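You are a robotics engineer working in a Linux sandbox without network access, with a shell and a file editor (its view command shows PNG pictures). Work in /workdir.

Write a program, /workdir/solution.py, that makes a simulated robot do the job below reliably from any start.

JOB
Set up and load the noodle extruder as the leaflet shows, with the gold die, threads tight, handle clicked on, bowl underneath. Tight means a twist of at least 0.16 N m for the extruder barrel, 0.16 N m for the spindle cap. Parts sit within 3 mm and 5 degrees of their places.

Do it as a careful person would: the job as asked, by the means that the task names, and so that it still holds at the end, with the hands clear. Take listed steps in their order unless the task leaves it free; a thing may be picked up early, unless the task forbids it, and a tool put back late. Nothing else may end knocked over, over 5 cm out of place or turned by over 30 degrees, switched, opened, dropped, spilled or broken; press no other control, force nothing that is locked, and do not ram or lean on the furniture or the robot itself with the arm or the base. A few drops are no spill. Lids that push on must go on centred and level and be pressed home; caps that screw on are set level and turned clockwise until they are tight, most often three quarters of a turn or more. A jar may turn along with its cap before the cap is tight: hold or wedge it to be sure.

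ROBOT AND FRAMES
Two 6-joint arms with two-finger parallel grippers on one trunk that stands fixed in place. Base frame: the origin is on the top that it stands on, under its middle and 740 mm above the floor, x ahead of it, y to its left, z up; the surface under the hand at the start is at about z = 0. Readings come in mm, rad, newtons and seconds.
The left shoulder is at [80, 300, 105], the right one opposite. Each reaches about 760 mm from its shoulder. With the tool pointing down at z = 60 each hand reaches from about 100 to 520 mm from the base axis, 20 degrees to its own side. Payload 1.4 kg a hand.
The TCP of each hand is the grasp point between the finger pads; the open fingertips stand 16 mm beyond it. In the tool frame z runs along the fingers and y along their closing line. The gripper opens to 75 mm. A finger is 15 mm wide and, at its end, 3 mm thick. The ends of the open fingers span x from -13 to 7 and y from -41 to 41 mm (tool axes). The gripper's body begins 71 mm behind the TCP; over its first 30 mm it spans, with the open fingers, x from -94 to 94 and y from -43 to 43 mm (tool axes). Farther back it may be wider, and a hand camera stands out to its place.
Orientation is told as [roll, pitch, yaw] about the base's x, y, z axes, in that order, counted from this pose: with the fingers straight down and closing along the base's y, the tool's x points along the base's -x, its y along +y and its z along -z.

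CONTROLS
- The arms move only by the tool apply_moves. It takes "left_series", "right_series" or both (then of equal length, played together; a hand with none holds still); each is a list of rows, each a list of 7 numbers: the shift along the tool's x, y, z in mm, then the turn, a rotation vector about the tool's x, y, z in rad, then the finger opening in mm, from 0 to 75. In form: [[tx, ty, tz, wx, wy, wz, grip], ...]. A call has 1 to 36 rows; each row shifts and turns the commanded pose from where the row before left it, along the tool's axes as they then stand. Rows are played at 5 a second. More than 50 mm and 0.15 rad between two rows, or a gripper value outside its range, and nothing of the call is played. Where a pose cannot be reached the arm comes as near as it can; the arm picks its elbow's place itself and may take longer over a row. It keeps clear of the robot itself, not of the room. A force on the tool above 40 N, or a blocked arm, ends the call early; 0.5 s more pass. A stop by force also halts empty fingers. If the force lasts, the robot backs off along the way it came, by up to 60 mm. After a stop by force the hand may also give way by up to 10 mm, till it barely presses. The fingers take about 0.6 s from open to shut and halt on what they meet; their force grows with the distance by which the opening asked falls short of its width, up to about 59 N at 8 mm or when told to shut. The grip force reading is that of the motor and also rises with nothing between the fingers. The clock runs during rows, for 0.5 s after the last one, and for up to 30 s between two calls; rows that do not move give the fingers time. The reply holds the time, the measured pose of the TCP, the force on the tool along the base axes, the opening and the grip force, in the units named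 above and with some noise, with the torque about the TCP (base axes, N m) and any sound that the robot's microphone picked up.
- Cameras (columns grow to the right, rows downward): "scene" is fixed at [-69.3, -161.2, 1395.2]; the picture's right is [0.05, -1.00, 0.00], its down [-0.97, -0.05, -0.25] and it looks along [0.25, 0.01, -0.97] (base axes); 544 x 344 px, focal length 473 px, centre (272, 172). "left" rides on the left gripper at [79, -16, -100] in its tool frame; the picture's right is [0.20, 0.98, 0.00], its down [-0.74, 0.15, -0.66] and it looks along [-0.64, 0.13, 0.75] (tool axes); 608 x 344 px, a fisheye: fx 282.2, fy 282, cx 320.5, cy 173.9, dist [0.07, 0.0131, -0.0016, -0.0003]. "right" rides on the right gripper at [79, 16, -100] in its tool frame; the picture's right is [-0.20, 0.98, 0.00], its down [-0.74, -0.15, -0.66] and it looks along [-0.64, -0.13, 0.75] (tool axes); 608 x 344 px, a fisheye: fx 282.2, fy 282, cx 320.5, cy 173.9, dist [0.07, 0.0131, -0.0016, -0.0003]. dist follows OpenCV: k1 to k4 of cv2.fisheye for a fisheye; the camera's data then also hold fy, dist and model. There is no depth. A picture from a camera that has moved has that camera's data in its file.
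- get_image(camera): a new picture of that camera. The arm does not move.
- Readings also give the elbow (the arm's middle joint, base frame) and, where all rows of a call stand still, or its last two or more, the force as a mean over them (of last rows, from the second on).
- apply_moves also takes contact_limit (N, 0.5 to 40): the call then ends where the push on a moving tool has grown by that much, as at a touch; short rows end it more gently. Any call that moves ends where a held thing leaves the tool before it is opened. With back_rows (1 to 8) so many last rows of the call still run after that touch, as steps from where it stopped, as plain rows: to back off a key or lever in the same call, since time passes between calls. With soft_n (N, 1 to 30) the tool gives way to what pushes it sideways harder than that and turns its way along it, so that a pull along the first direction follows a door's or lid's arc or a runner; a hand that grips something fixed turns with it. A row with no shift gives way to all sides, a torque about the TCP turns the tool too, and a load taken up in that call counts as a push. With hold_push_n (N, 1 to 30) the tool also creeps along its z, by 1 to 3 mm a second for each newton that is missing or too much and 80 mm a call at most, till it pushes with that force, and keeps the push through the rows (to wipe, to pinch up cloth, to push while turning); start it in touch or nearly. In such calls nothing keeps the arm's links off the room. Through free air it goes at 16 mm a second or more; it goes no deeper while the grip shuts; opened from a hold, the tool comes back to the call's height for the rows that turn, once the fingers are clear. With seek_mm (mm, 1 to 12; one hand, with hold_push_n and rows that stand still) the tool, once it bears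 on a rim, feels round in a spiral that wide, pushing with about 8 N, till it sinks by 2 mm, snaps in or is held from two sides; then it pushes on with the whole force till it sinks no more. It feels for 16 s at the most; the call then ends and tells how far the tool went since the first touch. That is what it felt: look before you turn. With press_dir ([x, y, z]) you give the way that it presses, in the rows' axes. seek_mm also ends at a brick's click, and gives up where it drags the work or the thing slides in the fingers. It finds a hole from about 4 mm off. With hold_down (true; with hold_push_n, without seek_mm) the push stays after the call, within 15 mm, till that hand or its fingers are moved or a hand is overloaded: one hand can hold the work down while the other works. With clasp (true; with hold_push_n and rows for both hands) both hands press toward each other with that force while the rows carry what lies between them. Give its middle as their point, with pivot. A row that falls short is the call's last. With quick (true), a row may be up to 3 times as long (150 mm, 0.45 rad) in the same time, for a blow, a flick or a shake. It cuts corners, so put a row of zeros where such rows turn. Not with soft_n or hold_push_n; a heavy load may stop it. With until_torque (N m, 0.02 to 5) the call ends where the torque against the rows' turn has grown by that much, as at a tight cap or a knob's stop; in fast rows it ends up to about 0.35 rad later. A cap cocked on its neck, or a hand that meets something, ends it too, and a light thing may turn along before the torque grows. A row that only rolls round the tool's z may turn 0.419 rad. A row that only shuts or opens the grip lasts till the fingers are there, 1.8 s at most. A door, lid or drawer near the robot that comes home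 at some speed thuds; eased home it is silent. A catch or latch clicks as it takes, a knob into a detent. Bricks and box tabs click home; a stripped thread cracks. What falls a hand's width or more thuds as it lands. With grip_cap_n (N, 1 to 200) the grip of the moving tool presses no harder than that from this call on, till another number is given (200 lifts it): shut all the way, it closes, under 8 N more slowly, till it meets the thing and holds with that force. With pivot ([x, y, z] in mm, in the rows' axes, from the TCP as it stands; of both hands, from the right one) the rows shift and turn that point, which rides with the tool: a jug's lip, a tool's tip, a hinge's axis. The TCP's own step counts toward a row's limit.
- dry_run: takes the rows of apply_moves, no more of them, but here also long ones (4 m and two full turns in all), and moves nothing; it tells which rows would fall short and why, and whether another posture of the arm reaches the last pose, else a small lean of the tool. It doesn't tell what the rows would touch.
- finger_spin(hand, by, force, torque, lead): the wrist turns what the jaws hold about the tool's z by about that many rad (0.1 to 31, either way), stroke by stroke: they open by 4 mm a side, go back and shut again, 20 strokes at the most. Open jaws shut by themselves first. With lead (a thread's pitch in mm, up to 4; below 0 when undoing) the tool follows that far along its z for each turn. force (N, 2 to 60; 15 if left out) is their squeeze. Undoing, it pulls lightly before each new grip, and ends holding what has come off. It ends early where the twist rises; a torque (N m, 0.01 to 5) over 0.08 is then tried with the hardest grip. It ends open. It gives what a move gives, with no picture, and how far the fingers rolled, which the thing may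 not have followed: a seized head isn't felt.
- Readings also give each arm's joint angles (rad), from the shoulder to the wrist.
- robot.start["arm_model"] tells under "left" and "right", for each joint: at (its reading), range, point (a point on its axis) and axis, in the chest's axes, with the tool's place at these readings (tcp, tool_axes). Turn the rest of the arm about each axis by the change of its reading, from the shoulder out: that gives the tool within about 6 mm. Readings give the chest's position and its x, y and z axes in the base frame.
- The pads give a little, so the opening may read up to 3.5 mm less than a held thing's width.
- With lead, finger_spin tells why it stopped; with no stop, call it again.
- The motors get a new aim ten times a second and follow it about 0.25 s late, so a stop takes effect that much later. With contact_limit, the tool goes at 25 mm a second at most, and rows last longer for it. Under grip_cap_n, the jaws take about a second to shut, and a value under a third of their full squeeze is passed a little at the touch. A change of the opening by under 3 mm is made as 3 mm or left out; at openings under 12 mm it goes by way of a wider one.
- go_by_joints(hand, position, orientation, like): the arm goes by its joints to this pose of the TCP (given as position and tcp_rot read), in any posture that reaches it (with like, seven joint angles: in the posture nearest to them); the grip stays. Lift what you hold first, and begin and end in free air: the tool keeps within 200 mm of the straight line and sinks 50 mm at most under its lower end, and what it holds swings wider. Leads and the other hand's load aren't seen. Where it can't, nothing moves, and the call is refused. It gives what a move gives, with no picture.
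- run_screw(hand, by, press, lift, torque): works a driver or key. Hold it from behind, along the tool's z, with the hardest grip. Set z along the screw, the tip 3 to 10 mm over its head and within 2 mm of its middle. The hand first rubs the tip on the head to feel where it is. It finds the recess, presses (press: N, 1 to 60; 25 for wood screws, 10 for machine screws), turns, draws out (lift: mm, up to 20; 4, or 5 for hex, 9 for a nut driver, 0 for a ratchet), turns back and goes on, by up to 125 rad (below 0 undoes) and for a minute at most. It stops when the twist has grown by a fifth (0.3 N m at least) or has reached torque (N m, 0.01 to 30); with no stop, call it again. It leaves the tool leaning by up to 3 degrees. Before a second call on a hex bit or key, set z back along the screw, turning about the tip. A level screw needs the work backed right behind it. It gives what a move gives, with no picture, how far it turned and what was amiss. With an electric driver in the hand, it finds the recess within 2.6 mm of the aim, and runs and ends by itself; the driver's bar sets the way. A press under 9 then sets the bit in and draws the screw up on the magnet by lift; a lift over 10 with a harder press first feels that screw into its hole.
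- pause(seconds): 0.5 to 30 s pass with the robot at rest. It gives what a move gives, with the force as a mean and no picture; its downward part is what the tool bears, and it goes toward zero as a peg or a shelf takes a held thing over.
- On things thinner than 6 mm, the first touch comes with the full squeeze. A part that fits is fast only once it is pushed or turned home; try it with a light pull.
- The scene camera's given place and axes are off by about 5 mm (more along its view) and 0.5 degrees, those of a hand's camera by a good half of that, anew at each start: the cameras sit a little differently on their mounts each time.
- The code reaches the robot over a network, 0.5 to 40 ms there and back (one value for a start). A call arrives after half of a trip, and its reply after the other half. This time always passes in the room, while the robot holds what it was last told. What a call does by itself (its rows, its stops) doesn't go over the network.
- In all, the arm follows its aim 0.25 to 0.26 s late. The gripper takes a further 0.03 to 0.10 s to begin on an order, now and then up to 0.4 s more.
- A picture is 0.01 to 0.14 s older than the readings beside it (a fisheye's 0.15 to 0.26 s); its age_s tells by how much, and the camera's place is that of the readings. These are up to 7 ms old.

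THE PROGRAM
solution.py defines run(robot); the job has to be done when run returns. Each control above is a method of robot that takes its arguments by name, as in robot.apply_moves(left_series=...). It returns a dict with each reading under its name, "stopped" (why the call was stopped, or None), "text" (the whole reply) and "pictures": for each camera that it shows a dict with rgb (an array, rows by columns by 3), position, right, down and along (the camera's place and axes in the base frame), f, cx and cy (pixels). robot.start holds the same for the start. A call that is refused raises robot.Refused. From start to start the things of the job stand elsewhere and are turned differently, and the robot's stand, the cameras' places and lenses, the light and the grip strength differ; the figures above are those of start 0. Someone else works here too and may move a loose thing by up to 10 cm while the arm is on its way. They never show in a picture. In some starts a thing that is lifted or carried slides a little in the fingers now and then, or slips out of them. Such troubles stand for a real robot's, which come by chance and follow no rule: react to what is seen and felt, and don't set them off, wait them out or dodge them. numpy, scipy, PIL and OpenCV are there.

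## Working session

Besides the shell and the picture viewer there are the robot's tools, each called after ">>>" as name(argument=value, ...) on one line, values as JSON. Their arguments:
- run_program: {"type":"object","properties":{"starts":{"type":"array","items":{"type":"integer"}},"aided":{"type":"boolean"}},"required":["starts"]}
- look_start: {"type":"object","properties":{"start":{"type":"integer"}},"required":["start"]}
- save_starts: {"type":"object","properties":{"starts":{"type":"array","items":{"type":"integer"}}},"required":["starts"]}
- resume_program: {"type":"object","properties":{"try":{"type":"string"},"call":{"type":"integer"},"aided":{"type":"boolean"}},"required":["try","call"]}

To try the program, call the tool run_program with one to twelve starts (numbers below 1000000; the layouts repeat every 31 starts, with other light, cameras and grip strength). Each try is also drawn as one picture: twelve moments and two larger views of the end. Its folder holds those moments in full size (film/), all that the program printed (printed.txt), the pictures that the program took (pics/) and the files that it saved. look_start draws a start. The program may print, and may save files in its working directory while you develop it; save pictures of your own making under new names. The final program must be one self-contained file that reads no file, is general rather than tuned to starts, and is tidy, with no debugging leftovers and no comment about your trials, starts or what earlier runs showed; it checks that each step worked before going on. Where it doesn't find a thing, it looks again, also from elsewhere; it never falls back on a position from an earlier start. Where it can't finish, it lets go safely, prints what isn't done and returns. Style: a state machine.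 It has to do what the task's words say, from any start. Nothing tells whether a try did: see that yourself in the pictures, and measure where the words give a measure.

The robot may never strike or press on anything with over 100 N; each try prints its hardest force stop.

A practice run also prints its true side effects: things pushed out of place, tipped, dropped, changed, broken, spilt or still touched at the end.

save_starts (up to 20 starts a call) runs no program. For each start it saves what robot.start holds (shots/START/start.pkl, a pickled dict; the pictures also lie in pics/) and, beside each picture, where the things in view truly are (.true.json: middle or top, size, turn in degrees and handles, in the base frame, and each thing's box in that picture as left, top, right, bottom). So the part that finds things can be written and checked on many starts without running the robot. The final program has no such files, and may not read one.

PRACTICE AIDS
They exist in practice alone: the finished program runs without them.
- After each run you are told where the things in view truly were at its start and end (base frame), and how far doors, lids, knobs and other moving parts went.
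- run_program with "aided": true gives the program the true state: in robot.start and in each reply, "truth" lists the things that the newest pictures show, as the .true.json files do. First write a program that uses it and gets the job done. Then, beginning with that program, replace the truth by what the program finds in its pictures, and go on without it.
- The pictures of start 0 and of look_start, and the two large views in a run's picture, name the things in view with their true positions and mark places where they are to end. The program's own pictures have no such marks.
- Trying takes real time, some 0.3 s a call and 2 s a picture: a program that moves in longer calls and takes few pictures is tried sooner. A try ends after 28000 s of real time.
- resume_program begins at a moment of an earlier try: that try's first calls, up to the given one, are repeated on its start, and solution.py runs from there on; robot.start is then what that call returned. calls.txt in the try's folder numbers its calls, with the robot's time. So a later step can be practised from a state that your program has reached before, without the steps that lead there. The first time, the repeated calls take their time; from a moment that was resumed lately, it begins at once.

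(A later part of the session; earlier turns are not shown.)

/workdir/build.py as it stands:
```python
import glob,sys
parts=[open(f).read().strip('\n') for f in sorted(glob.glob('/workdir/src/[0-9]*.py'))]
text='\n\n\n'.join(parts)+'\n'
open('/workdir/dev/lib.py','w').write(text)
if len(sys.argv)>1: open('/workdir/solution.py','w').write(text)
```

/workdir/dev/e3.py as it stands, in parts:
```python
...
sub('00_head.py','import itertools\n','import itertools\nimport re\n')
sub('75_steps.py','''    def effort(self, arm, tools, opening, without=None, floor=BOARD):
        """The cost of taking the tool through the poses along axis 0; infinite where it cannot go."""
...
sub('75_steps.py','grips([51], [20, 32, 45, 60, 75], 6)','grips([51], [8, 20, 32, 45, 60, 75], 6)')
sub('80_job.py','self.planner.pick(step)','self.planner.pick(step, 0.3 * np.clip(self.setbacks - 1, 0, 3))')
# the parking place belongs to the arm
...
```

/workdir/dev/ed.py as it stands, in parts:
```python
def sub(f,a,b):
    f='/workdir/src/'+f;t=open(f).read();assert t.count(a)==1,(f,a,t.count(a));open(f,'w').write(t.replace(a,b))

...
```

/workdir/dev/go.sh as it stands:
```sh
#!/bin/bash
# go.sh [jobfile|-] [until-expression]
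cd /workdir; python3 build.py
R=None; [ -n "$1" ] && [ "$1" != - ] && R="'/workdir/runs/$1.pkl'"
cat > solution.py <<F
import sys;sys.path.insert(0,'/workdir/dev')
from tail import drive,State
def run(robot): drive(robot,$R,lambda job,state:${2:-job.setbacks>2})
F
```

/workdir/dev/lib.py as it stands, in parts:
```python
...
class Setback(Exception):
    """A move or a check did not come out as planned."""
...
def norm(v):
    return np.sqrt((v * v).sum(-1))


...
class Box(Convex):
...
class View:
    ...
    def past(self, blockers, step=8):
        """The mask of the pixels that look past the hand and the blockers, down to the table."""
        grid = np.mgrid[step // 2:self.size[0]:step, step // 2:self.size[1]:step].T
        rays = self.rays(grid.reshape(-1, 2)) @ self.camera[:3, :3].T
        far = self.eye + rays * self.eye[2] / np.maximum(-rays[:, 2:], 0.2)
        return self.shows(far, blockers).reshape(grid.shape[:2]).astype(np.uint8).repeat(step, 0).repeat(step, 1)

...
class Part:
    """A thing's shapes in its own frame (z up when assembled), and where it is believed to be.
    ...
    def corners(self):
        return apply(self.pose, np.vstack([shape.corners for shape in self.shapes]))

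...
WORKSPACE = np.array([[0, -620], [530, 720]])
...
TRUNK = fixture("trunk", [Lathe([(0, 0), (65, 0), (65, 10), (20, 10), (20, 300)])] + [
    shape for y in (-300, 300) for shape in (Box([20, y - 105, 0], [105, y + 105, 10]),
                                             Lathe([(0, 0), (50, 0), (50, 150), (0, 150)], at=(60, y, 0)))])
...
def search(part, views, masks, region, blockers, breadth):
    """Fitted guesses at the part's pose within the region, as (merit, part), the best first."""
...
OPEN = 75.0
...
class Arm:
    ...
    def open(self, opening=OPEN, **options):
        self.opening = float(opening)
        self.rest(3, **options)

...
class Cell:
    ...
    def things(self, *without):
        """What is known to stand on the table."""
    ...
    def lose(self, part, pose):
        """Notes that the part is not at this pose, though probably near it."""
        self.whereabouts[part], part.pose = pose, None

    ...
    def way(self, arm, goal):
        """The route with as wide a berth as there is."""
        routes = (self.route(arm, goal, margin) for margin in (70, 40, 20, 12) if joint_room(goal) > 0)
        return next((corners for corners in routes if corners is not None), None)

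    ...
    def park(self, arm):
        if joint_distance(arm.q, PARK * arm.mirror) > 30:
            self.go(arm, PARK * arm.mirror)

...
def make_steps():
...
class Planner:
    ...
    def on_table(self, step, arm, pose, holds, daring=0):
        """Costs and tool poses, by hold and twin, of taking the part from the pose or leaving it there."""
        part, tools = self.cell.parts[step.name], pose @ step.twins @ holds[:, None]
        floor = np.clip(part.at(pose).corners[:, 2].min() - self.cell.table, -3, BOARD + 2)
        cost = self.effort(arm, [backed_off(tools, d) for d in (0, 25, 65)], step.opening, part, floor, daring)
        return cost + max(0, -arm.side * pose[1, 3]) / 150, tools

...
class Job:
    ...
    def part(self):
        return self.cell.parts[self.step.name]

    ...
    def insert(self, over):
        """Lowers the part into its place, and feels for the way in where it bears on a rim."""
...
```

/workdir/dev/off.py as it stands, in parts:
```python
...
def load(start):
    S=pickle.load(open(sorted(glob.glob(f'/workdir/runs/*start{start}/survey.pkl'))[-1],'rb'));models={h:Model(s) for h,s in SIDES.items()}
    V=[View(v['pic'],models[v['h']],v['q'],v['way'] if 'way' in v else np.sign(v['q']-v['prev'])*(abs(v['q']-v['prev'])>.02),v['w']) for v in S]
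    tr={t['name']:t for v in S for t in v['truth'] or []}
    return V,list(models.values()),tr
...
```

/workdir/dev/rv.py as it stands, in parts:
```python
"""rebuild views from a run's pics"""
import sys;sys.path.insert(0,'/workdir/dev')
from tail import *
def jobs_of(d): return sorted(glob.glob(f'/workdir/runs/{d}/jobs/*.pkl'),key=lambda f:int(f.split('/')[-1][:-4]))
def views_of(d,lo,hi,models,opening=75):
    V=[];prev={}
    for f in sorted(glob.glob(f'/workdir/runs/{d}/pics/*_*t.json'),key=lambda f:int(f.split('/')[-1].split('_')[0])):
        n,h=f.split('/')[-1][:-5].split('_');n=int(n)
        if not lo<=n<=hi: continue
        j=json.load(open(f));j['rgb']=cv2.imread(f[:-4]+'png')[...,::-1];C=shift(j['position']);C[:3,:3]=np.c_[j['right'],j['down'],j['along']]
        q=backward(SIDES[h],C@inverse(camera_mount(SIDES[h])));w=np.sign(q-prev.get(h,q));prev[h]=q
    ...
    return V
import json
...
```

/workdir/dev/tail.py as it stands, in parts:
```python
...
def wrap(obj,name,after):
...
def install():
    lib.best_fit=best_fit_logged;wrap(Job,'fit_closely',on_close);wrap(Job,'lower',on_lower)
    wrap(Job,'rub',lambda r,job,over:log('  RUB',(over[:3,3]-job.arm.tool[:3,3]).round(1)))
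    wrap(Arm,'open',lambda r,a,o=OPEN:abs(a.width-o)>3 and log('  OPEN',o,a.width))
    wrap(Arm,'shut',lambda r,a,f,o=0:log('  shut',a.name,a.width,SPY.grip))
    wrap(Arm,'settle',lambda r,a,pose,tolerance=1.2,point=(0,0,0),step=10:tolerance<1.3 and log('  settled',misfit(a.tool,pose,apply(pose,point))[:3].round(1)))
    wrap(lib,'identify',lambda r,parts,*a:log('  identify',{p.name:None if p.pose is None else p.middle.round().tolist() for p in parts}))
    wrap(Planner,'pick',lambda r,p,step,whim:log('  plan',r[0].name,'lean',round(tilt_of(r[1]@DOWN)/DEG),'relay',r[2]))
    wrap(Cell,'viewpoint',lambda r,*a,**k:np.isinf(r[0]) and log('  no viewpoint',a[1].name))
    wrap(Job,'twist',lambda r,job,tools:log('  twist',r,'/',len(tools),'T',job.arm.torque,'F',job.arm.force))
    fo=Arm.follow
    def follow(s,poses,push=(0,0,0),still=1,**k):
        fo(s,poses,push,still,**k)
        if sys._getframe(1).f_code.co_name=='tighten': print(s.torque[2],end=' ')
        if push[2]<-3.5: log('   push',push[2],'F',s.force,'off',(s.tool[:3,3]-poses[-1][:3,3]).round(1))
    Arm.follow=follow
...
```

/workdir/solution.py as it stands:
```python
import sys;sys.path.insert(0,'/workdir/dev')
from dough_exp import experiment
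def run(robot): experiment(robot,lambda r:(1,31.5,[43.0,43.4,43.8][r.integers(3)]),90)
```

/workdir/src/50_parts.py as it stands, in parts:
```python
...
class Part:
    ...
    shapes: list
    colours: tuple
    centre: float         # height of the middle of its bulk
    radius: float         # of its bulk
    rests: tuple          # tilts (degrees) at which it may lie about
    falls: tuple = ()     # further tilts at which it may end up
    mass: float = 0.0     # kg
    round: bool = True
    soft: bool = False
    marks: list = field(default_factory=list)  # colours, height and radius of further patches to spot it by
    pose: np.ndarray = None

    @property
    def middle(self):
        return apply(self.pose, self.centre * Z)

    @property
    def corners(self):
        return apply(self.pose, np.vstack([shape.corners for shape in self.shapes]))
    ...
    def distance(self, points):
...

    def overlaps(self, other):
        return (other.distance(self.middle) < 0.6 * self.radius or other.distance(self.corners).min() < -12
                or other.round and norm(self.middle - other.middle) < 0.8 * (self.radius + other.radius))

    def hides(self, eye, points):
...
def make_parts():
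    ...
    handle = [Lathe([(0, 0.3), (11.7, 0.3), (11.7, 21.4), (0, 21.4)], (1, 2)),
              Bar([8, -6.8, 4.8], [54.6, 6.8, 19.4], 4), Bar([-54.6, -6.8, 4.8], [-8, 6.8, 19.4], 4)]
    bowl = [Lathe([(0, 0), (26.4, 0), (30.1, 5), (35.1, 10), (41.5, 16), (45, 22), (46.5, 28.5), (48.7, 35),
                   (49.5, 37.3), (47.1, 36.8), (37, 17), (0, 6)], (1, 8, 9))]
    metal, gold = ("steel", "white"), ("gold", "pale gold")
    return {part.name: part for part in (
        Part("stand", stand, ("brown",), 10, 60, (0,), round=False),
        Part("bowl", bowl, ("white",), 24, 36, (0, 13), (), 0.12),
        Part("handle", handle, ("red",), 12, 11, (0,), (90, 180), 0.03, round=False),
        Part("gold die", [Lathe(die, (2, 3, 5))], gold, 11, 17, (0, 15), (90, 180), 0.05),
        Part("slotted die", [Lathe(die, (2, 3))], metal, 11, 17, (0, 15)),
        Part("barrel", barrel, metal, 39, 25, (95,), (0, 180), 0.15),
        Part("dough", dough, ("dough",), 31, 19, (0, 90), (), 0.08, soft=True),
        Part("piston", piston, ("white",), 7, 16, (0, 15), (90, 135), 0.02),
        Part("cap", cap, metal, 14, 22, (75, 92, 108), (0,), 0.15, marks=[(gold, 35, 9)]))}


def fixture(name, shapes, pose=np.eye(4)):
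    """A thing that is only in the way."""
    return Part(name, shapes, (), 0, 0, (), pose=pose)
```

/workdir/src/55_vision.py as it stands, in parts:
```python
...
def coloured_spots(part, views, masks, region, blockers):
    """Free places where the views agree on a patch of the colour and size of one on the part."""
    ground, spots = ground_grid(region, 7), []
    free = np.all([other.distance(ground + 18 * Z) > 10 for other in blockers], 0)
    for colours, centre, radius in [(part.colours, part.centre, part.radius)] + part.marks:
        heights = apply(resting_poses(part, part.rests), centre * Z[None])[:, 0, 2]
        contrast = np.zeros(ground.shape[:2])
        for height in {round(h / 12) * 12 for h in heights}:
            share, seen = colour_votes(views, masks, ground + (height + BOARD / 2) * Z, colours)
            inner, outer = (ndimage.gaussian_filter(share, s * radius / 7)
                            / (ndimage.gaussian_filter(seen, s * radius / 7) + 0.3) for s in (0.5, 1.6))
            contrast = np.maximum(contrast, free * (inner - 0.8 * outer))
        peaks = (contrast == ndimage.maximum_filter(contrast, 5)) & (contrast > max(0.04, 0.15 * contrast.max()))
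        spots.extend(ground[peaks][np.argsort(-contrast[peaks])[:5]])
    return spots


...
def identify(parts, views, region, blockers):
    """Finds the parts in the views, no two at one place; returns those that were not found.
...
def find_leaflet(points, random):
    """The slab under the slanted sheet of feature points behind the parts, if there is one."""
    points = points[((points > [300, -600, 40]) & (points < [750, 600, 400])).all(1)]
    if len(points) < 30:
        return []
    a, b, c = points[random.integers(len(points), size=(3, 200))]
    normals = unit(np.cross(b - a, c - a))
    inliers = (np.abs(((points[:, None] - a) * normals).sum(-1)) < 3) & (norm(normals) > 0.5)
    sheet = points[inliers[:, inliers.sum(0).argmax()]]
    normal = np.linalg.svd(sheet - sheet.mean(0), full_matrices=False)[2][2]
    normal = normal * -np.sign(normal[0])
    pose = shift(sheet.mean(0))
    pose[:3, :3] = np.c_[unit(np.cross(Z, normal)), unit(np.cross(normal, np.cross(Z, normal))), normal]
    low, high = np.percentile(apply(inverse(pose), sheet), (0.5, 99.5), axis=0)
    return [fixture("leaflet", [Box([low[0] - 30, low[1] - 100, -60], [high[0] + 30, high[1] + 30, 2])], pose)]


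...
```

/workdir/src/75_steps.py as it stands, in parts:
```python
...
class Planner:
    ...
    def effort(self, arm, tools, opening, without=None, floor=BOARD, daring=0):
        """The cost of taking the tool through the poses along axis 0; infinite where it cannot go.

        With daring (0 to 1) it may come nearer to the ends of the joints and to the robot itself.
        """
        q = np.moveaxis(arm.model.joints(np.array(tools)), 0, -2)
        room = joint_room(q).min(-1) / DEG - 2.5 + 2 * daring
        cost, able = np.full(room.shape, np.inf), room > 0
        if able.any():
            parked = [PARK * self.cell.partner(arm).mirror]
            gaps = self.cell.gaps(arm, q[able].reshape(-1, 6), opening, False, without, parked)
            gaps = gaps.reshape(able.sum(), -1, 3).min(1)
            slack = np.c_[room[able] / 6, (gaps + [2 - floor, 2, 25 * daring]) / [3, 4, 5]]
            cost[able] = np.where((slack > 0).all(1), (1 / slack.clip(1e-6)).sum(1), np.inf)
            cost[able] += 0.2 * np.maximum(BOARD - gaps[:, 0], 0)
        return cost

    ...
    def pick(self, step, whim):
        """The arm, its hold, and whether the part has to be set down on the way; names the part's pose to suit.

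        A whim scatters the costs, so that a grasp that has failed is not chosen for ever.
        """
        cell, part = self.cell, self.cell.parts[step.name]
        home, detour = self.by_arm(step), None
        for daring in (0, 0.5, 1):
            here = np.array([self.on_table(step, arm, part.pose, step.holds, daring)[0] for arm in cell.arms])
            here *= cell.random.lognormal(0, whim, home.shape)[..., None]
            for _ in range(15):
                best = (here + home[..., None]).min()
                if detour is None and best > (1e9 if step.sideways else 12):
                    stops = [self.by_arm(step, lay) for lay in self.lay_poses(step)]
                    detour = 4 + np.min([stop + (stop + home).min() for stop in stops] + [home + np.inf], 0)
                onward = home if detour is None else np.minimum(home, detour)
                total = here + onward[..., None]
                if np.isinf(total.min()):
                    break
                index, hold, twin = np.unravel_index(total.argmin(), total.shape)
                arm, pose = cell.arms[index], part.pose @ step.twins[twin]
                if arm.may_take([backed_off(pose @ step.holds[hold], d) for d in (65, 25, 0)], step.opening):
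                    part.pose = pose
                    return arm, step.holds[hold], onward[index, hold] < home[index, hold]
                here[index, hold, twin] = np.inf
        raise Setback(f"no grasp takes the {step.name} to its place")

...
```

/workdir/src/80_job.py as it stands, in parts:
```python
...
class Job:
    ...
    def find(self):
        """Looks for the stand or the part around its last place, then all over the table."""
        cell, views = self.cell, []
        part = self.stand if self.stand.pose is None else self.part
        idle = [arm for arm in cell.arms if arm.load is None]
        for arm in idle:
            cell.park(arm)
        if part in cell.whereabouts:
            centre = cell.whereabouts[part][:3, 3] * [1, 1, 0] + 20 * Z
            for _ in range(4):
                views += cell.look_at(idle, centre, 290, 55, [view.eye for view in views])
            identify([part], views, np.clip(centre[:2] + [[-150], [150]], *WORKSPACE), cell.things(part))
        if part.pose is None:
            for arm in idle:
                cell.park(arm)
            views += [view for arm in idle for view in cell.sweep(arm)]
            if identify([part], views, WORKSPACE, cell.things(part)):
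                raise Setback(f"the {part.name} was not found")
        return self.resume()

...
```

```bash
cd /workdir/dev; cat ed.py; cat > t64.py <<'E'
import sys;sys.path.insert(0,'/workdir/dev')
from rv import *
import tail
job,state,n,truth=pickle.load(open('/workdir/runs/048_start84/jobs/589.pkl','rb'))
fresh={s.name:s for s in make_steps()};job.steps=[fresh[s.name] for s in job.steps]
cell=job.cell;L=cell.fixtures[0];print(L.corners.round(),truth['noodle extruder leaflet'],truth['spindle cap'])
V=views_of('048_start84',645,770,{a.name:a.model for a in job.cell.arms},0)
cap=cell.parts['cap']
B=[*cell.things(cap),TRUNK]
b=[x for x in B if x is not L]
masks=[v.past(b) for v in V]
m,g=search(cap,V,masks,WORKSPACE,b,1)[0];print(m,g.middle,g.pose)
cap.pose=g.pose
step=job.step
for pad in (0,8,16,30,60):
  L0=cell.fixtures[0]
  f=L0.distance
  L0.distance=lambda p,f=Part.distance:f(L0,p)+pad
  for d in (0,.5,1):
    print(pad,d,[job.planner.on_table(step,a,cap.pose,step.holds,d)[0].min().round(1) for a in cell.arms])
E
python3 t64.py
```

```text
def sub(f,a,b):
    f='/workdir/src/'+f;t=open(f).read();assert t.count(a)==1,(f,a,t.count(a));open(f,'w').write(t.replace(a,b))

def between(f,a,b,new):
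    f='/workdir/src/'+f;t=open(f).read();assert t.count(a)==1,(a,t.count(a));i=t.index(a);j=t.index(b,i+1) if b else len(t);open(f,'w').write(t[:i]+new+t[j:])
[[ 481.  110.  -75.]
 [ 428.  110.  -43.]
 [ 674.  110.  248.]
 [ 621.  110.  280.]
 [ 480. -306.  -75.]
 [ 427. -306.  -43.]
 [ 673. -306.  248.]
 [ 620. -306.  280.]] {'name': 'noodle extruder leaflet', 'centre': [546.0, -125.0, 133.0], 'size': [420.0, 193.0, 265.0], 'yaw': -91.0, 'tilt': 0, 'foot_top_z': [0.0, 265.0]} {'name': 'spindle cap', 'centre': [437.0, 114.0, 21.0], 'size': [58.0, 58.0, 92.0], 'yaw': 130.0, 'tilt': 111, 'foot_top_z': [-32.0, 74.0]}
0.5838747068374873 [471.22 117.92  27.25] [[  0.36   0.1   -0.93 484.23]
 [  0.04  -0.99  -0.09 119.19]
 [ -0.93  -0.01  -0.36  32.28]
 [  0.     0.     0.     1.  ]]
0 0 [np.float64(5.0), np.float64(inf)]
0 0.5 [np.float64(5.0), np.float64(inf)]
0 1 [np.float64(5.0), np.float64(inf)]
8 0 [np.float64(1.7), np.float64(inf)]
8 0.5 [np.float64(1.7), np.float64(inf)]
8 1 [np.float64(1.7), np.float64(inf)]
16 0 [np.float64(0.9), np.float64(2.3)]
16 0.5 [np.float64(0.9), np.float64(2.3)]
16 1 [np.float64(0.9), np.float64(2.2)]
30 0 [np.float64(0.5), np.float64(1.5)]
30 0.5 [np.float64(0.5), np.float64(1.5)]
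30 1 [np.float64(0.5), np.float64(1.5)]
60 0 [np.float64(0.4), np.float64(1.3)]
60 0.5 [np.float64(0.4), np.float64(1.3)]
60 1 [np.float64(0.4), np.float64(1.3)]
```

```bash
cd /workdir/dev; python3 - <<'E'
from ed import *
sub('50_parts.py','''    soft: bool = False
''','''    soft: bool = False
    padding: float = 0.0  # air that its shapes take in, where its extent is unsure
''')
sub('50_parts.py','''        return (other.distance(self.middle) < 0.6 * self.radius or other.distance(self.corners).min() < -12
                or other.round and norm(self.middle - other.middle) < 0.8 * (self.radius + other.radius))
''','''        gap = min(other.distance(self.middle) - 0.6 * self.radius, other.distance(self.corners).min() + 12)
        return (gap < -other.padding
                or other.round and norm(self.middle - other.middle) < 0.8 * (self.radius + other.radius))
''')
sub('50_parts.py','''("red",), 12, 11, (0,), (90, 180), 0.03''','''("red",), 12, 11, (0,), (90,), 0.03''')
sub('50_parts.py','''(0, 15), (90, 180), 0.05''','''(0, 15), (90,), 0.05''')
sub('50_parts.py','''def fixture(name, shapes, pose=np.eye(4)):
    """A thing that is only in the way."""
    return Part(name, shapes, (), 0, 0, (), pose=pose)''','''def fixture(name, shapes, pose=np.eye(4), padding=0):
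    """A thing that is only in the way."""
    return Part(name, shapes, (), 0, 0, (), padding=padding, pose=pose)''')
sub('55_vision.py','''other.distance(ground + 18 * Z) > 10 for''','''other.distance(ground + 18 * Z) > 10 - other.padding for''')
sub('55_vision.py','''    return [fixture("leaflet", [Box([low[0] - 30, low[1] - 100, -60], [high[0] + 30, high[1] + 30, 2])], pose)]''','''    return [fixture("leaflet", [Box([low[0] - 30, low[1] - 100, -60], [high[0] + 30, high[1] + 30, 2])], pose, 25)]''')
sub('75_steps.py','''(gaps + [2 - floor, 2, 25 * daring]) / [3, 4, 5]]''','''(gaps + [2 - floor, 2 + 8 * daring, 25 * daring]) / [3, 4, 5]]''')
sub('75_steps.py','''to the ends of the joints and to the robot itself.''','''to the ends of the joints and to the robot itself, and brush things.''')
sub('75_steps.py','''        raise Setback(f"no grasp takes''','''        cell.lose(part, part.pose)
        raise Setback(f"no grasp takes''')
E
cd ..; python3 build.py; cat > dev/t65.py <<'E'
import sys;sys.path.insert(0,'/workdir/dev')
from rv import *
job,state,n,truth=pickle.load(open('/workdir/runs/048_start84/jobs/589.pkl','rb'))
cell=job.cell;L=cell.fixtures[0];L.padding=25
print(cell.whereabouts[cell.parts['cap']][:3,3])
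for hi in (665,770):
  V=views_of('048_start84',645,hi,{a.name:a.model for a in job.cell.arms},0)
  cap=cell.parts['cap'];cap.pose=None
  B=[*cell.things(cap),TRUNK]
  masks=[v.past(B) for v in V]
  print(len(V),[(round(m,2),g.middle.round()) for m,g in search(cap,V,masks,WORKSPACE,B,1)[:3]])
  print(identify([cap],V,WORKSPACE,cell.things(cap)),cap.pose is not None and cap.middle)
E
python3 dev/t65.py
```

```text
[367.92 238.47  82.59]
6 [(np.float64(0.61), array([472., 118.,  27.])), (np.float64(0.45), array([469., 119.,  26.])), (np.float64(0.27), array([ 60., 515.,  27.]))]
[] [471.62 118.44  27.15]
37 [(np.float64(0.59), array([471., 118.,  27.])), (np.float64(0.24), array([473., 118.,  30.])), (np.float64(0.18), array([ 474., -296.,   31.]))]
[] [471.27 117.89  27.35]
```

```bash
cd /workdir/dev; python3 - <<'E'
from ed import *
sub('80_job.py','''        for arm in idle:
            cell.park(arm)
        if part in cell.whereabouts:''','''        for arm in idle:
            cell.park(arm)
            arm.open()
        if part in cell.whereabouts:''')
sub('../dev/tail.py',"wrap(Arm,'open',lambda r,a,o=OPEN:abs","wrap(Arm,'open',lambda r,a,o=OPEN,**k:abs")
E
cd ..; dev/go.sh - 'job.setbacks>5'; cat solution.py; df -h /workdir /tmp | cat; du -sh runs
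```

```text
import sys;sys.path.insert(0,'/workdir/dev')
from tail import drive,State
def run(robot): drive(robot,None,lambda job,state:job.setbacks>5)
Filesystem      Size  Used Avail Use% Mounted on
/dev/vda        252G   13G   69G  16% /
/dev/vda        252G   13G   69G  16% /
9.2G	runs
```

>>> run_program(starts=[85,86,87,88,89,90,91,92], aided=true)

```text
start 85: the simulator could not run this start; take another

start 86: the simulator could not run this start; take another

start 87: the simulator could not run this start; take another

start 88: the simulator could not run this start; take another

start 89: the simulator could not run this start; take another

start 90: the simulator could not run this start; take another

start 91: the simulator could not run this start; take another

start 92: the simulator could not run this start; take another
```

```bash
cd /workdir; ls -t runs | head -12; free -m; ps aux --sort=-rss | head -8 | cut -c1-200; for d in $(ls -td runs/* | head -2); do echo $d; ls $d; tail -5 $d/out.txt $d/printed.txt; done; python3 -c "import solution; print('import ok')"
```

```text
058_start82
058_start77
058_start73
057_start76
057_start72
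057_start73
057_start77
057_start82
056_start76
056_start73
056_start72
056_start77
               total        used        free      shared  buff/cache   available
Mem:            3984         385        3495          13         349        3599
Swap:              0           0           0
USER       PID %CPU %MEM    VSZ   RSS TTY      STAT START   TIME COMMAND
root         1  0.3  0.3  68236 15296 ?        S<Ll  2026   5:44 /process_api --firecracker-init --addr 0.0.0.0:2024 --max-ws-buffer-size 32768 --block-local-connections --log-vsock-port 5002 --contro
agent      452  0.0  0.1   6248  5256 ?        Ss    2026   0:01 bash /dev/fd/3
agent    29636  0.0  0.1   7112  4244 ?        R    06:48   0:00 ps aux --sort=-rss
agent    29629  0.0  0.0   6248  3476 ?        S    06:48   0:00 bash /dev/fd/3
agent    29581  0.0  0.0   7696  3444 ?        S    06:48   0:00 sleep 30
agent    29638  0.0  0.0   7696  3364 ?        S    06:48   0:00 cut -c1-200
runs/058_start82
calls.txt
film
film.png
fits
jobs
out.txt
pics
printed.txt
solution.py
runs/058_start77
calls.txt
film
film.png
fits
jobs
out.txt
pics
printed.txt
solution.py
import oktail: option used in invalid context -- 5
tail: option used in invalid context -- 5
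```

>>> run_program(starts=[147,148,149,150,151,152,153,154], aided=true)

```text
start 147: the program ran to its end; ended at 1596 s after 779 calls; force stops 0; side effects: none; picture: runs/060_start147/film.png
truly, at the start (base frame, mm): noodle extruder stand middle [277.0, 206.0, 47.0], turned -65.0 degrees; round hole die middle [368.0, 610.0, 19.0], turned -170.0 degrees; buckwheat dough roll middle [195.0, 46.0, 19.0], turned -89.0 degrees; extruder piston middle [110.0, 59.0, 12.0], turned 156.0 degrees; blue noodle bowl middle [383.0, -192.0, 25.0], turned 2.0 degrees; extruder barrel middle [126.0, 442.0, 28.0], turned 3.0 degrees; spindle cap middle [373.0, 380.0, 29.0], turned -66.0 degrees; spindle handle middle [313.0, -102.0, 19.0], turned -92.0 degrees; noodle extruder leaflet middle [564.0, 200.0, 133.0], turned -86.0 degrees; dough board middle [313.0, -96.0, 4.0], turned -92.0 degrees; purple towel middle [641.0, -240.0, 23.0], its own corners [[645.0, -159.0, 3.0], [530.0, -257.0, 9.0], [741.0, -299.0, 3.0], [609.0, -166.0, 48.0]], 27% lying open; extruder parts board middle [296.0, 530.0, 4.0], turned -101.0 degrees; slotted die middle [311.0, 657.0, 19.0], turned -101.0 degrees
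truly, at the end (base frame, mm): noodle extruder stand middle [276.0, 205.0, 47.0], turned -66.0 degrees; blue noodle bowl middle [281.0, 209.0, 35.0], turned 31.0 degrees; extruder barrel middle [281.0, 207.0, 120.0], turned -178.0 degrees; spindle cap middle [281.0, 207.0, 193.0], turned 73.0 degrees; spindle handle middle [281.0, 207.0, 239.0], turned -86.0 degrees; extruder parts board middle [296.0, 530.0, 4.0], turned -101.0 degrees; noodle extruder leaflet middle [564.0, 200.0, 133.0], turned -86.0 degrees; dough board middle [313.0, -96.0, 4.0], turned -92.0 degrees; slotted die middle [311.0, 657.0, 19.0], turned -101.0 degrees; purple towel middle [641.0, -240.0, 23.0], its own corners [[645.0, -159.0, 3.0], [530.0, -257.0, 9.0], [741.0, -299.0, 3.0], [609.0, -166.0, 48.0]], 27% lying open

start 148: the program ran to its end; ended at 1792 s after 832 calls; force stops 0; side effects: none; picture: runs/060_start148/film.png
truly, at the start (base frame, mm): noodle extruder stand middle [315.0, 194.0, 47.0], turned -77.0 degrees; round hole die middle [233.0, 364.0, 19.0], turned -129.0 degrees; buckwheat dough roll middle [352.0, 7.0, 39.0], turned -50.0 degrees; extruder piston middle [105.0, -37.0, 12.0], turned -53.0 degrees; blue noodle bowl middle [295.0, -197.0, 26.0], turned -90.0 degrees; extruder barrel middle [102.0, 529.0, 28.0], turned 158.0 degrees; spindle cap middle [331.0, 577.0, 37.0], turned -30.0 degrees; spindle handle middle [300.0, -101.0, 19.0], turned -90.0 degrees; noodle extruder leaflet middle [539.0, 215.0, 133.0], turned -94.0 degrees; dough board middle [300.0, -95.0, 4.0], turned -90.0 degrees; purple towel middle [641.0, -240.0, 23.0], its own corners [[645.0, -159.0, 3.0], [530.0, -257.0, 9.0], [741.0, -299.0, 3.0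], [609.0, -166.0, 48.0]], 27% lying open; extruder parts board middle [275.0, 529.0, 4.0], turned -84.0 degrees; slotted die middle [252.0, 655.0, 19.0], turned -84.0 degrees
truly, at the end (base frame, mm): noodle extruder stand middle [316.0, 195.0, 47.0], turned -78.0 degrees; blue noodle bowl middle [323.0, 196.0, 35.0], turned -8.0 degrees; extruder barrel middle [321.0, 196.0, 120.0], turned 176.0 degrees; spindle cap middle [321.0, 196.0, 193.0], turned 124.0 degrees; spindle handle middle [321.0, 196.0, 239.0], turned -79.0 degrees; extruder parts board middle [275.0, 529.0, 4.0], turned -84.0 degrees; noodle extruder leaflet middle [539.0, 215.0, 133.0], turned -94.0 degrees; dough board middle [300.0, -95.0, 4.0], turned -90.0 degrees; slotted die middle [252.0, 655.0, 19.0], turned -84.0 degrees; purple towel middle [641.0, -240.0, 23.0], its own corners [[645.0, -159.0, 3.0], [530.0, -257.0, 9.0], [741.0, -299.0, 3.0], [609.0, -166.0, 48.0]], 27% lying open

start 149: the program ran to its end; ended at 1595 s after 787 calls; force stops 0; side effects: none; picture: runs/060_start149/film.png
truly, at the start (base frame, mm): noodle extruder stand middle [275.0, 71.0, 47.0], turned -88.0 degrees; round hole die middle [315.0, 426.0, 16.0], turned -46.0 degrees; buckwheat dough roll middle [91.0, -76.0, 31.0], turned -101.0 degrees; extruder piston middle [306.0, -159.0, 20.0], turned -18.0 degrees; blue noodle bowl middle [298.0, -332.0, 26.0], turned -81.0 degrees; extruder barrel middle [340.0, 225.0, 28.0], turned -91.0 degrees; spindle cap middle [154.0, 415.0, 29.0], turned 16.0 degrees; spindle handle middle [288.0, -237.0, 19.0], turned -81.0 degrees; dough board middle [287.0, -231.0, 4.0], turned -81.0 degrees; extruder parts board middle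 [233.0, 354.0, 4.0], turned -91.0 degrees; purple towel middle [591.0, -390.0, 23.0], its own corners [[595.0, -309.0, 3.0], [480.0, -407.0, 9.0], [691.0, -449.0, 3.0], [559.0, -316.0, 48.0]], 27% lying open; noodle extruder leaflet middle [539.0, 71.0, 133.0], turned -93.0 degrees; slotted die middle [224.0, 482.0, 19.0], turned -91.0 degrees; noodle press thickness dial middle [798.0, 390.0, 150.0], turned to 0.0 degrees (shut 0.0, open 100.0)
truly, at the end (base frame, mm): noodle extruder stand middle [275.0, 71.0, 47.0], turned -88.0 degrees; blue noodle bowl middle [279.0, 70.0, 35.0], turned 14.0 degrees; extruder barrel middle [280.0, 71.0, 120.0], turned 7.0 degrees; spindle cap middle [280.0, 71.0, 193.0], turned 76.0 degrees; spindle handle middle [280.0, 71.0, 239.0], turned 113.0 degrees; extruder parts board middle [233.0, 354.0, 4.0], turned -91.0 degrees; slotted die middle [224.0, 482.0, 19.0], turned -91.0 degrees; dough board middle [287.0, -231.0, 4.0], turned -81.0 degrees; purple towel middle [591.0, -390.0, 23.0], its own corners [[595.0, -309.0, 3.0], [480.0, -407.0, 9.0], [691.0, -449.0, 3.0], [559.0, -316.0, 48.0]], 27% lying open; noodle extruder leaflet middle [539.0, 71.0, 133.0], turned -93.0 degrees
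truly, parts that move: noodle press thickness dial turns from 0 (shut) to 100 (open) degrees: 0 at the start, 0 to 0 on the way, 0 at the end

start 150: the program ran to its end; ended at 2761 s after 1110 calls; force stops 0; side effects: none; picture: runs/060_start150/film.png
truly, at the start (base frame, mm): noodle extruder stand middle [325.0, 221.0, 47.0], turned -78.0 degrees; round hole die middle [381.0, 414.0, 19.0], turned -175.0 degrees; buckwheat dough roll middle [337.0, 49.0, 39.0], turned 25.0 degrees; extruder piston middle [228.0, 5.0, 18.0], turned -173.0 degrees; blue noodle bowl middle [385.0, -202.0, 23.0], turned -48.0 degrees; extruder barrel middle [111.0, 473.0, 28.0], turned -111.0 degrees; spindle cap middle [384.0, 516.0, 37.0], turned 55.0 degrees; spindle handle middle [300.0, -101.0, 19.0], turned -90.0 degrees; noodle extruder leaflet middle [562.0, 230.0, 133.0], turned -86.0 degrees; dough board middle [300.0, -95.0, 4.0], turned -90.0 degrees; extruder parts board middle [308.0, 515.0, 4.0], turned -85.0 degrees; purple towel middle [641.0, -240.0, 23.0], its own corners [[645.0, -159.0, 3.0], [530.0, -257.0, 9.0], [741.0, -299.0, 3.0], [609.0, -166.0, 48.0]], 27% lying open; slotted die middle [286.0, 641.0, 19.0], turned -85.0 degrees
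truly, at the end (base frame, mm): noodle extruder stand middle [324.0, 222.0, 47.0], turned -79.0 degrees; extruder piston middle [329.0, 223.0, 158.0], turned -83.0 degrees; blue noodle bowl middle [385.0, -202.0, 23.0], turned -48.0 degrees; extruder barrel middle [329.0, 223.0, 120.0], turned 117.0 degrees; spindle cap middle [615.0, 477.0, 21.0], turned 23.0 degrees; spindle handle middle [300.0, -101.0, 19.0], turned -90.0 degrees; extruder parts board middle [305.0, 514.0, 4.0], turned -85.0 degrees; noodle extruder leaflet middle [562.0, 230.0, 133.0], turned -86.0 degrees; slotted die middle [285.0, 641.0, 19.0], turned -85.0 degrees; dough board middle [300.0, -95.0, 4.0], turned -90.0 degrees; purple towel middle [641.0, -240.0, 23.0], its own corners [[645.0, -159.0, 3.0], [530.0, -257.0, 9.0], [741.0, -299.0, 3.0], [609.0, -166.0, 48.0]], 27% lying open
truly, parts that move: noodle press thickness dial turns from 0 (shut) to 100 (open) degrees: 0 at the start, 0 to 0 on the way, 0 at the end

start 151: the program ran to its end; ended at 1613 s after 753 calls; force stops 0; side effects: none; picture: runs/060_start151/film.png
truly, at the start (base frame, mm): noodle extruder stand middle [261.0, 108.0, 47.0], turned -73.0 degrees; round hole die middle [351.0, 405.0, 17.0], turned 111.0 degrees; buckwheat dough roll middle [353.0, -94.0, 39.0], turned 58.0 degrees; extruder piston middle [282.0, -135.0, 20.0], turned -108.0 degrees; blue noodle bowl middle [325.0, -291.0, 26.0], turned -90.0 degrees; extruder barrel middle [149.0, 401.0, 28.0], turned -38.0 degrees; spindle cap middle [278.0, 339.0, 37.0], turned 19.0 degrees; spindle handle middle [330.0, -195.0, 19.0], turned -90.0 degrees; dough board middle [329.0, -189.0, 4.0], turned -90.0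 degrees; extruder parts board middle [273.0, 411.0, 4.0], turned -78.0 degrees; noodle extruder leaflet middle [542.0, 93.0, 133.0], turned -91.0 degrees; purple towel middle [641.0, -340.0, 23.0], its own corners [[645.0, -259.0, 3.0], [530.0, -357.0, 9.0], [741.0, -399.0, 3.0], [609.0, -266.0, 48.0]], 27% lying open; slotted die middle [237.0, 534.0, 19.0], turned -78.0 degrees
truly, at the end (base frame, mm): noodle extruder stand middle [261.0, 108.0, 47.0], turned -73.0 degrees; blue noodle bowl middle [267.0, 110.0, 35.0], turned 8.0 degrees; extruder barrel middle [265.0, 109.0, 120.0], turned -175.0 degrees; spindle cap middle [265.0, 109.0, 193.0], turned 151.0 degrees; spindle handle middle [265.0, 109.0, 239.0], turned -53.0 degrees; extruder parts board middle [273.0, 411.0, 4.0], turned -78.0 degrees; slotted die middle [237.0, 534.0, 19.0], turned -78.0 degrees; dough board middle [329.0, -189.0, 4.0], turned -90.0 degrees; noodle extruder leaflet middle [542.0, 93.0, 133.0], turned -91.0 degrees; purple towel middle [641.0, -340.0, 23.0], its own corners [[645.0, -259.0, 3.0], [530.0, -357.0, 9.0], [741.0, -399.0, 3.0], [609.0, -266.0, 48.0]], 27% lying open

start 152: the program ran to its end; ended at 1606 s after 815 calls; force stops 0; side effects: none; picture: runs/060_start152/film.png
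truly, at the start (base frame, mm): noodle extruder stand middle [324.0, 105.0, 47.0], turned -95.0 degrees; round hole die middle [382.0, 374.0, 19.0], turned 173.0 degrees; buckwheat dough roll middle [180.0, -76.0, 19.0], turned -92.0 degrees; extruder piston middle [332.0, -41.0, 20.0], turned -144.0 degrees; blue noodle bowl middle [295.0, -297.0, 26.0], turned -90.0 degrees; extruder barrel middle [351.0, 297.0, 36.0], turned -2.0 degrees; spindle cap middle [205.0, 408.0, 21.0], turned -164.0 degrees; spindle handle middle [300.0, -201.0, 19.0], turned -90.0 degrees; extruder parts board middle [332.0, 433.0, 4.0], turned -97.0 degrees; dough board middle [300.0, -195.0, 4.0], turned -90.0 degrees; noodle extruder leaflet middle [581.0, 106.0, 133.0], turned -93.0 degrees; purple towel middle [641.0, -340.0, 23.0], its own corners [[645.0, -259.0, 3.0], [530.0, -357.0, 9.0], [741.0, -399.0, 3.0], [609.0, -266.0, 48.0]], 27% lying open; slotted die middle [337.0, 561.0, 19.0], turned -97.0 degrees
truly, at the end (base frame, mm): noodle extruder stand middle [324.0, 104.0, 47.0], turned -96.0 degrees; blue noodle bowl middle [332.0, 104.0, 35.0], turned -7.0 degrees; extruder barrel middle [329.0, 104.0, 120.0], turned 163.0 degrees; spindle cap middle [329.0, 104.0, 193.0], turned -116.0 degrees; spindle handle middle [329.0, 104.0, 239.0], turned -46.0 degrees; extruder parts board middle [332.0, 433.0, 4.0], turned -97.0 degrees; dough board middle [300.0, -195.0, 4.0], turned -90.0 degrees; purple towel middle [641.0, -340.0, 23.0], its own corners [[645.0, -259.0, 3.0], [530.0, -357.0, 9.0], [741.0, -399.0, 3.0], [609.0, -266.0, 48.0]], 27% lying open; noodle extruder leaflet middle [581.0, 106.0, 133.0], turned -93.0 degrees

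start 153: the program ran to its end; ended at 1753 s after 828 calls; force stops 0; side effects: none; picture: runs/060_start153/film.png
truly, at the start (base frame, mm): noodle extruder stand middle [265.0, 207.0, 47.0], turned -71.0 degrees; round hole die middle [349.0, 499.0, 19.0], turned -57.0 degrees; buckwheat dough roll middle [242.0, 9.0, 39.0], turned -72.0 degrees; extruder piston middle [339.0, -39.0, 20.0], turned -176.0 degrees; blue noodle bowl middle [295.0, -197.0, 26.0], turned -90.0 degrees; extruder barrel middle [267.0, 406.0, 35.0], turned -93.0 degrees; spindle cap middle [203.0, 499.0, 24.0], turned -19.0 degrees; spindle handle middle [300.0, -101.0, 19.0], turned -90.0 degrees; noodle extruder leaflet middle [597.0, 182.0, 133.0], turned -97.0 degrees; dough board middle [300.0, -95.0, 4.0], turned -90.0 degrees; purple towel middle [641.0, -240.0, 23.0], its own corners [[645.0, -159.0, 3.0], [530.0, -257.0, 9.0], [741.0, -299.0, 3.0], [609.0, -166.0, 48.0]], 27% lying open; extruder parts board middle [294.0, 531.0, 4.0], turned -79.0 degrees; slotted die middle [261.0, 655.0, 19.0], turned -79.0 degrees
truly, at the end (base frame, mm): noodle extruder stand middle [358.0, 207.0, 47.0], turned -72.0 degrees; blue noodle bowl middle [362.0, 210.0, 35.0], turned -3.0 degrees; extruder barrel middle [363.0, 209.0, 120.0], turned -139.0 degrees; spindle cap middle [363.0, 209.0, 193.0], turned -162.0 degrees; spindle handle middle [363.0, 209.0, 239.0], turned -72.0 degrees; extruder parts board middle [294.0, 531.0, 4.0], turned -79.0 degrees; dough board middle [300.0, -95.0, 4.0], turned -90.0 degrees; slotted die middle [261.0, 655.0, 19.0], turned -79.0 degrees; noodle extruder leaflet middle [597.0, 182.0, 133.0], turned -97.0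 degrees; purple towel middle [641.0, -240.0, 23.0], its own corners [[645.0, -159.0, 3.0], [530.0, -257.0, 9.0], [741.0, -299.0, 3.0], [609.0, -166.0, 48.0]], 27% lying open

start 154: the program ran to its end; ended at 1618 s after 798 calls; force stops 0; side effects: none; picture: runs/060_start154/film.png
truly, at the start (base frame, mm): noodle extruder stand middle [225.0, -49.0, 47.0], turned -91.0 degrees; round hole die middle [350.0, 1.0, 11.0], turned 18.0 degrees; buckwheat dough roll middle [193.0, -188.0, 39.0], turned -45.0 degrees; extruder piston middle [306.0, -272.0, 20.0], turned -41.0 degrees; blue noodle bowl middle [329.0, -445.0, 24.0], turned -170.0 degrees; extruder barrel middle [444.0, 375.0, 28.0], turned -97.0 degrees; spindle cap middle [275.0, 166.0, 37.0], turned 36.0 degrees; spindle handle middle [250.0, -351.0, 19.0], turned -90.0 degrees; extruder parts board middle [274.0, 261.0, 4.0], turned -88.0 degrees; dough board middle [250.0, -345.0, 4.0], turned -90.0 degrees; slotted die middle [259.0, 389.0, 19.0], turned -88.0 degrees; noodle extruder leaflet middle [529.0, -39.0, 133.0], turned -91.0 degrees; purple towel middle [591.0, -490.0, 23.0], its own corners [[595.0, -409.0, 3.0], [480.0, -507.0, 9.0], [691.0, -549.0, 3.0], [559.0, -416.0, 48.0]], 27% lying open
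truly, at the end (base frame, mm): noodle extruder stand middle [225.0, -49.0, 47.0], turned -91.0 degrees; blue noodle bowl middle [232.0, -49.0, 35.0], turned -41.0 degrees; extruder barrel middle [230.0, -49.0, 120.0], turned -84.0 degrees; spindle cap middle [230.0, -49.0, 193.0], turned 95.0 degrees; spindle handle middle [230.0, -49.0, 239.0], turned -71.0 degrees; slotted die middle [259.0, 389.0, 19.0], turned -88.0 degrees; dough board middle [250.0, -345.0, 4.0], turned -90.0 degrees; extruder parts board middle [274.0, 261.0, 4.0], turned -88.0 degrees; purple towel middle [591.0, -490.0, 23.0], its own corners [[595.0, -409.0, 3.0], [480.0, -507.0, 9.0], [691.0, -549.0, 3.0], [559.0, -416.0, 48.0]], 27% lying open; noodle extruder leaflet middle [529.0, -39.0, 133.0], turned -91.0 degrees
```

```bash
cd /workdir; for s in 147 148 149 150 151 152 153 154; do echo "--- $s"; grep -E "^[A-Z_]+: |Error|END|RUB|STOP|moved|REFUSED|relay True" runs/060_start$s/out.txt | grep -v "torque grew" | cut -c1-170 | head -30; done
```

```text
--- 147
[679]   RUB [ 0.3 -1.2 13.7]
[779] END [] t=1596 real=2195
--- 148
[129]   TRUTH moved spindle cap [331.0, 577.0, 37.0] -> [337.0, 585.0, 37.0] 17.0 57.0
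[166]   RUB [ 2.5 -0.  10.5]
PICK: the piston is not where it was
PICK: the cap lies differently
[525]   STOP stopped in row 7 (left hand): the held thing left the tool; the commanded pose is now the measured one [0.0, 0.09, 0.03] [0.03, 0.0, -0.03]
PICK: stopped in row 7 (left hand): the held thing left the tool; the commanded pose is now the measured one
[599]   RUB [-1.8 -0.6 15.2]
CARRY: no free way for the left arm
[832] END [] t=1792 real=2343
--- 149
[518]   RUB [ 0.9  1.5 13.1]
[613]   plan right lean 3 relay True
[787] END [] t=1595 real=2195
--- 150
[129]   STOP stopped in row 6 (left hand): the held thing left the tool; the commanded pose is now the measured one [0.02, -0.02, -0.01] [0.02, -0.03, 0.03]
PICK: stopped in row 6 (left hand): the held thing left the tool; the commanded pose is now the measured one
[206]   RUB [ 1.9  0.3 12. ]
[219]   plan left lean 100 relay True
[315]   RUB [-0.9  0.9 13.9]
[573]   TRUTH moved extruder parts board [308.0, 515.0, 4.0] -> [305.0, 514.0, 4.0] -85.0 -85.0
[573]   STOP stopped in row 16 (left hand): the held thing left the tool; the commanded pose is now the measured one [0.07, -0.05, -0.04] [-0.01, -0.05, 0.0]
CARRY: stopped in row 16 (left hand): the held thing left the tool; the commanded pose is now the measured one
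PICK: no grasp takes the cap to its place
FIND: the cap was not found
FIND: the cap was not found
FIND: the cap was not found
FIND: the cap was not found
[1110] END ['cap', 'handle', 'bowl'] t=2761 real=3226
--- 151
[128]   TRUTH moved spindle cap [278.0, 339.0, 37.0] -> [279.0, 342.0, 37.0] 38.0 62.0
PICK: the dough is not where it was
[521]   RUB [ 0.8  0.1 11. ]
[753] END [] t=1613 real=2167
--- 152
[132]   TRUTH moved extruder barrel [351.0, 298.0, 36.0] -> [352.0, 305.0, 36.0] 4.0 68.0
[246]   RUB [-1.  -0.1 13.3]
[574]   RUB [-0.5  1.  12.5]
[815] END [] t=1606 real=2204
--- 153
[2]   TRUTH moved noodle extruder stand [265.0, 207.0, 47.0] -> [358.0, 207.0, 47.0] -71.0 -71.0
[234]   RUB [-0.1  0.5 12.4]
CARRY: no free way for the left arm
[676]   RUB [ 1.2 -0.7 16.3]
CHECK: the bowl does not sit right
[828] END [] t=1753 real=2430
--- 154
[236]   RUB [ 0.2  2.  12.2]
[611]   plan right lean 3 relay True
[696]   RUB [ 2.  -0.9 16.3]
[798] END [] t=1618 real=2265
```

```bash
cd /workdir; awk -F'[][]' '$2>=555 && $2<=660' runs/060_start150/out.txt | cut -c1-220; for s in 147 148 149 151 152 153 154; do grep "CLOSE.*bowl" runs/060_start$s/out.txt | tail -1 | cut -c1-120; done; grep -h "shut" runs/060_start1*/out.txt | awk '$4>28 && $4<38' | cut -c1-60
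```

```text
[559]   fit#75 n2 cap 0.51 d[-0.  -2.5 -2. ] r0.5
[562]   fit#76 n2 cap 0.57 d[-1.3  2.2  2.3] r0.3
[563]   settled [-0.1 -0.4  0.6]
[565]   shut left 57.5 (29.1, 0.0)
[568]   fit#77 n1 cap 0.69 d[-0.4  0.6  1.1] r0.6
[568] == CARRY cap t=1185 real=1592 cpu=159
[572]   fit#78 n2 stand 0.69 d[1.3 0.1 0.9] r0.5
[573]   TRUTH moved extruder parts board [308.0, 515.0, 4.0] -> [305.0, 514.0, 4.0] -85.0 -85.0
[573]   STOP stopped in row 16 (left hand): the held thing left the tool; the commanded pose is now the measured one [0.07, -0.05, -0.04] [-0.01, -0.05, 0.0]
[574] == RECOVER cap t=1205 real=1624 cpu=161
[576] == FIND cap t=1206 real=1625 cpu=161
[594]   identify {'cap': [567.0, 451.0, 40.0]}
[594] == PICK cap t=1265 real=1683 cpu=171
[594] == RECOVER cap t=1265 real=1687 cpu=175
[596] == FIND cap t=1276 real=1695 cpu=175
[614]   identify {'cap': None}
[776]   CLOSE#126 bowl c [-2.1  0.5 34.8] tilt 0.1 true c [-1.6  1.2 34.5] tilt 0 eyes [ 152 -204   96] [-243   31  182]
[829]   CLOSE#132 bowl c [ 0.7  2.3 35.2] tilt 0.3 true c [ 0.5  2.1 34.5] tilt 0 eyes [  65 -249   88] [-236  -49  168]
[784]   CLOSE#129 bowl c [-0.  -1.1 34.5] tilt 0.3 true c [ 1.1 -1.  34.5] tilt 0 eyes [ 166 -164  122] [-254  -99   89]
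[750]   CLOSE#133 bowl c [-0.6  1.4 34.7] tilt 0.1 true c [-0.2  1.3 34.5] tilt 0 eyes [ 162 -204  108] [-210  -85  218]
[812]   CLOSE#120 bowl c [-0.4  2.3 34.8] tilt 0.2 true c [-0.8  3.  34.5] tilt 0 eyes [ 101 -205  123] [-276   34  187]
[824]   CLOSE#138 bowl c [-1.5 -0.4 34.7] tilt 0.2 true c [-1.6 -0.3 34.5] tilt 0 eyes [ -67 -255  107] [224 -71 113]
[795]   CLOSE#133 bowl c [ 0.1  2.  34.4] tilt 0.4 true c [-0.1  2.  34.5] tilt 0 eyes [266   0 127] [-145 -202  172]
[349]   shut left 33.4 (2.4, 0.0)
[341]   shut left 37.2 (0.8, 0.1)
[345]   shut left 37.4 (0.3, 0.0)
[349]   shut left 36.4 (0.5, 0.2)
[353]   shut left 36.6 (0.9, 0.0)
[357]   shut left 34.8 (1.0, 0.0)
[361]   shut left 32.9 (2.5, 0.0)
[342]   shut right 33.5 (0.1, 2.8)
[425]   shut left 37.0 (1.1, 0.1)
[430]   shut left 33.5 (2.4, 0.2)
[358]   shut right 33.6 (0.0, 2.9)
[360]   shut right 33.7 (0.1, 2.0)
[396]   shut right 33.7 (0.2, 2.4)
[342]   shut left 32.9 (2.8, 0.1)
[341]   shut right 33.6 (0.1, 2.4)
```

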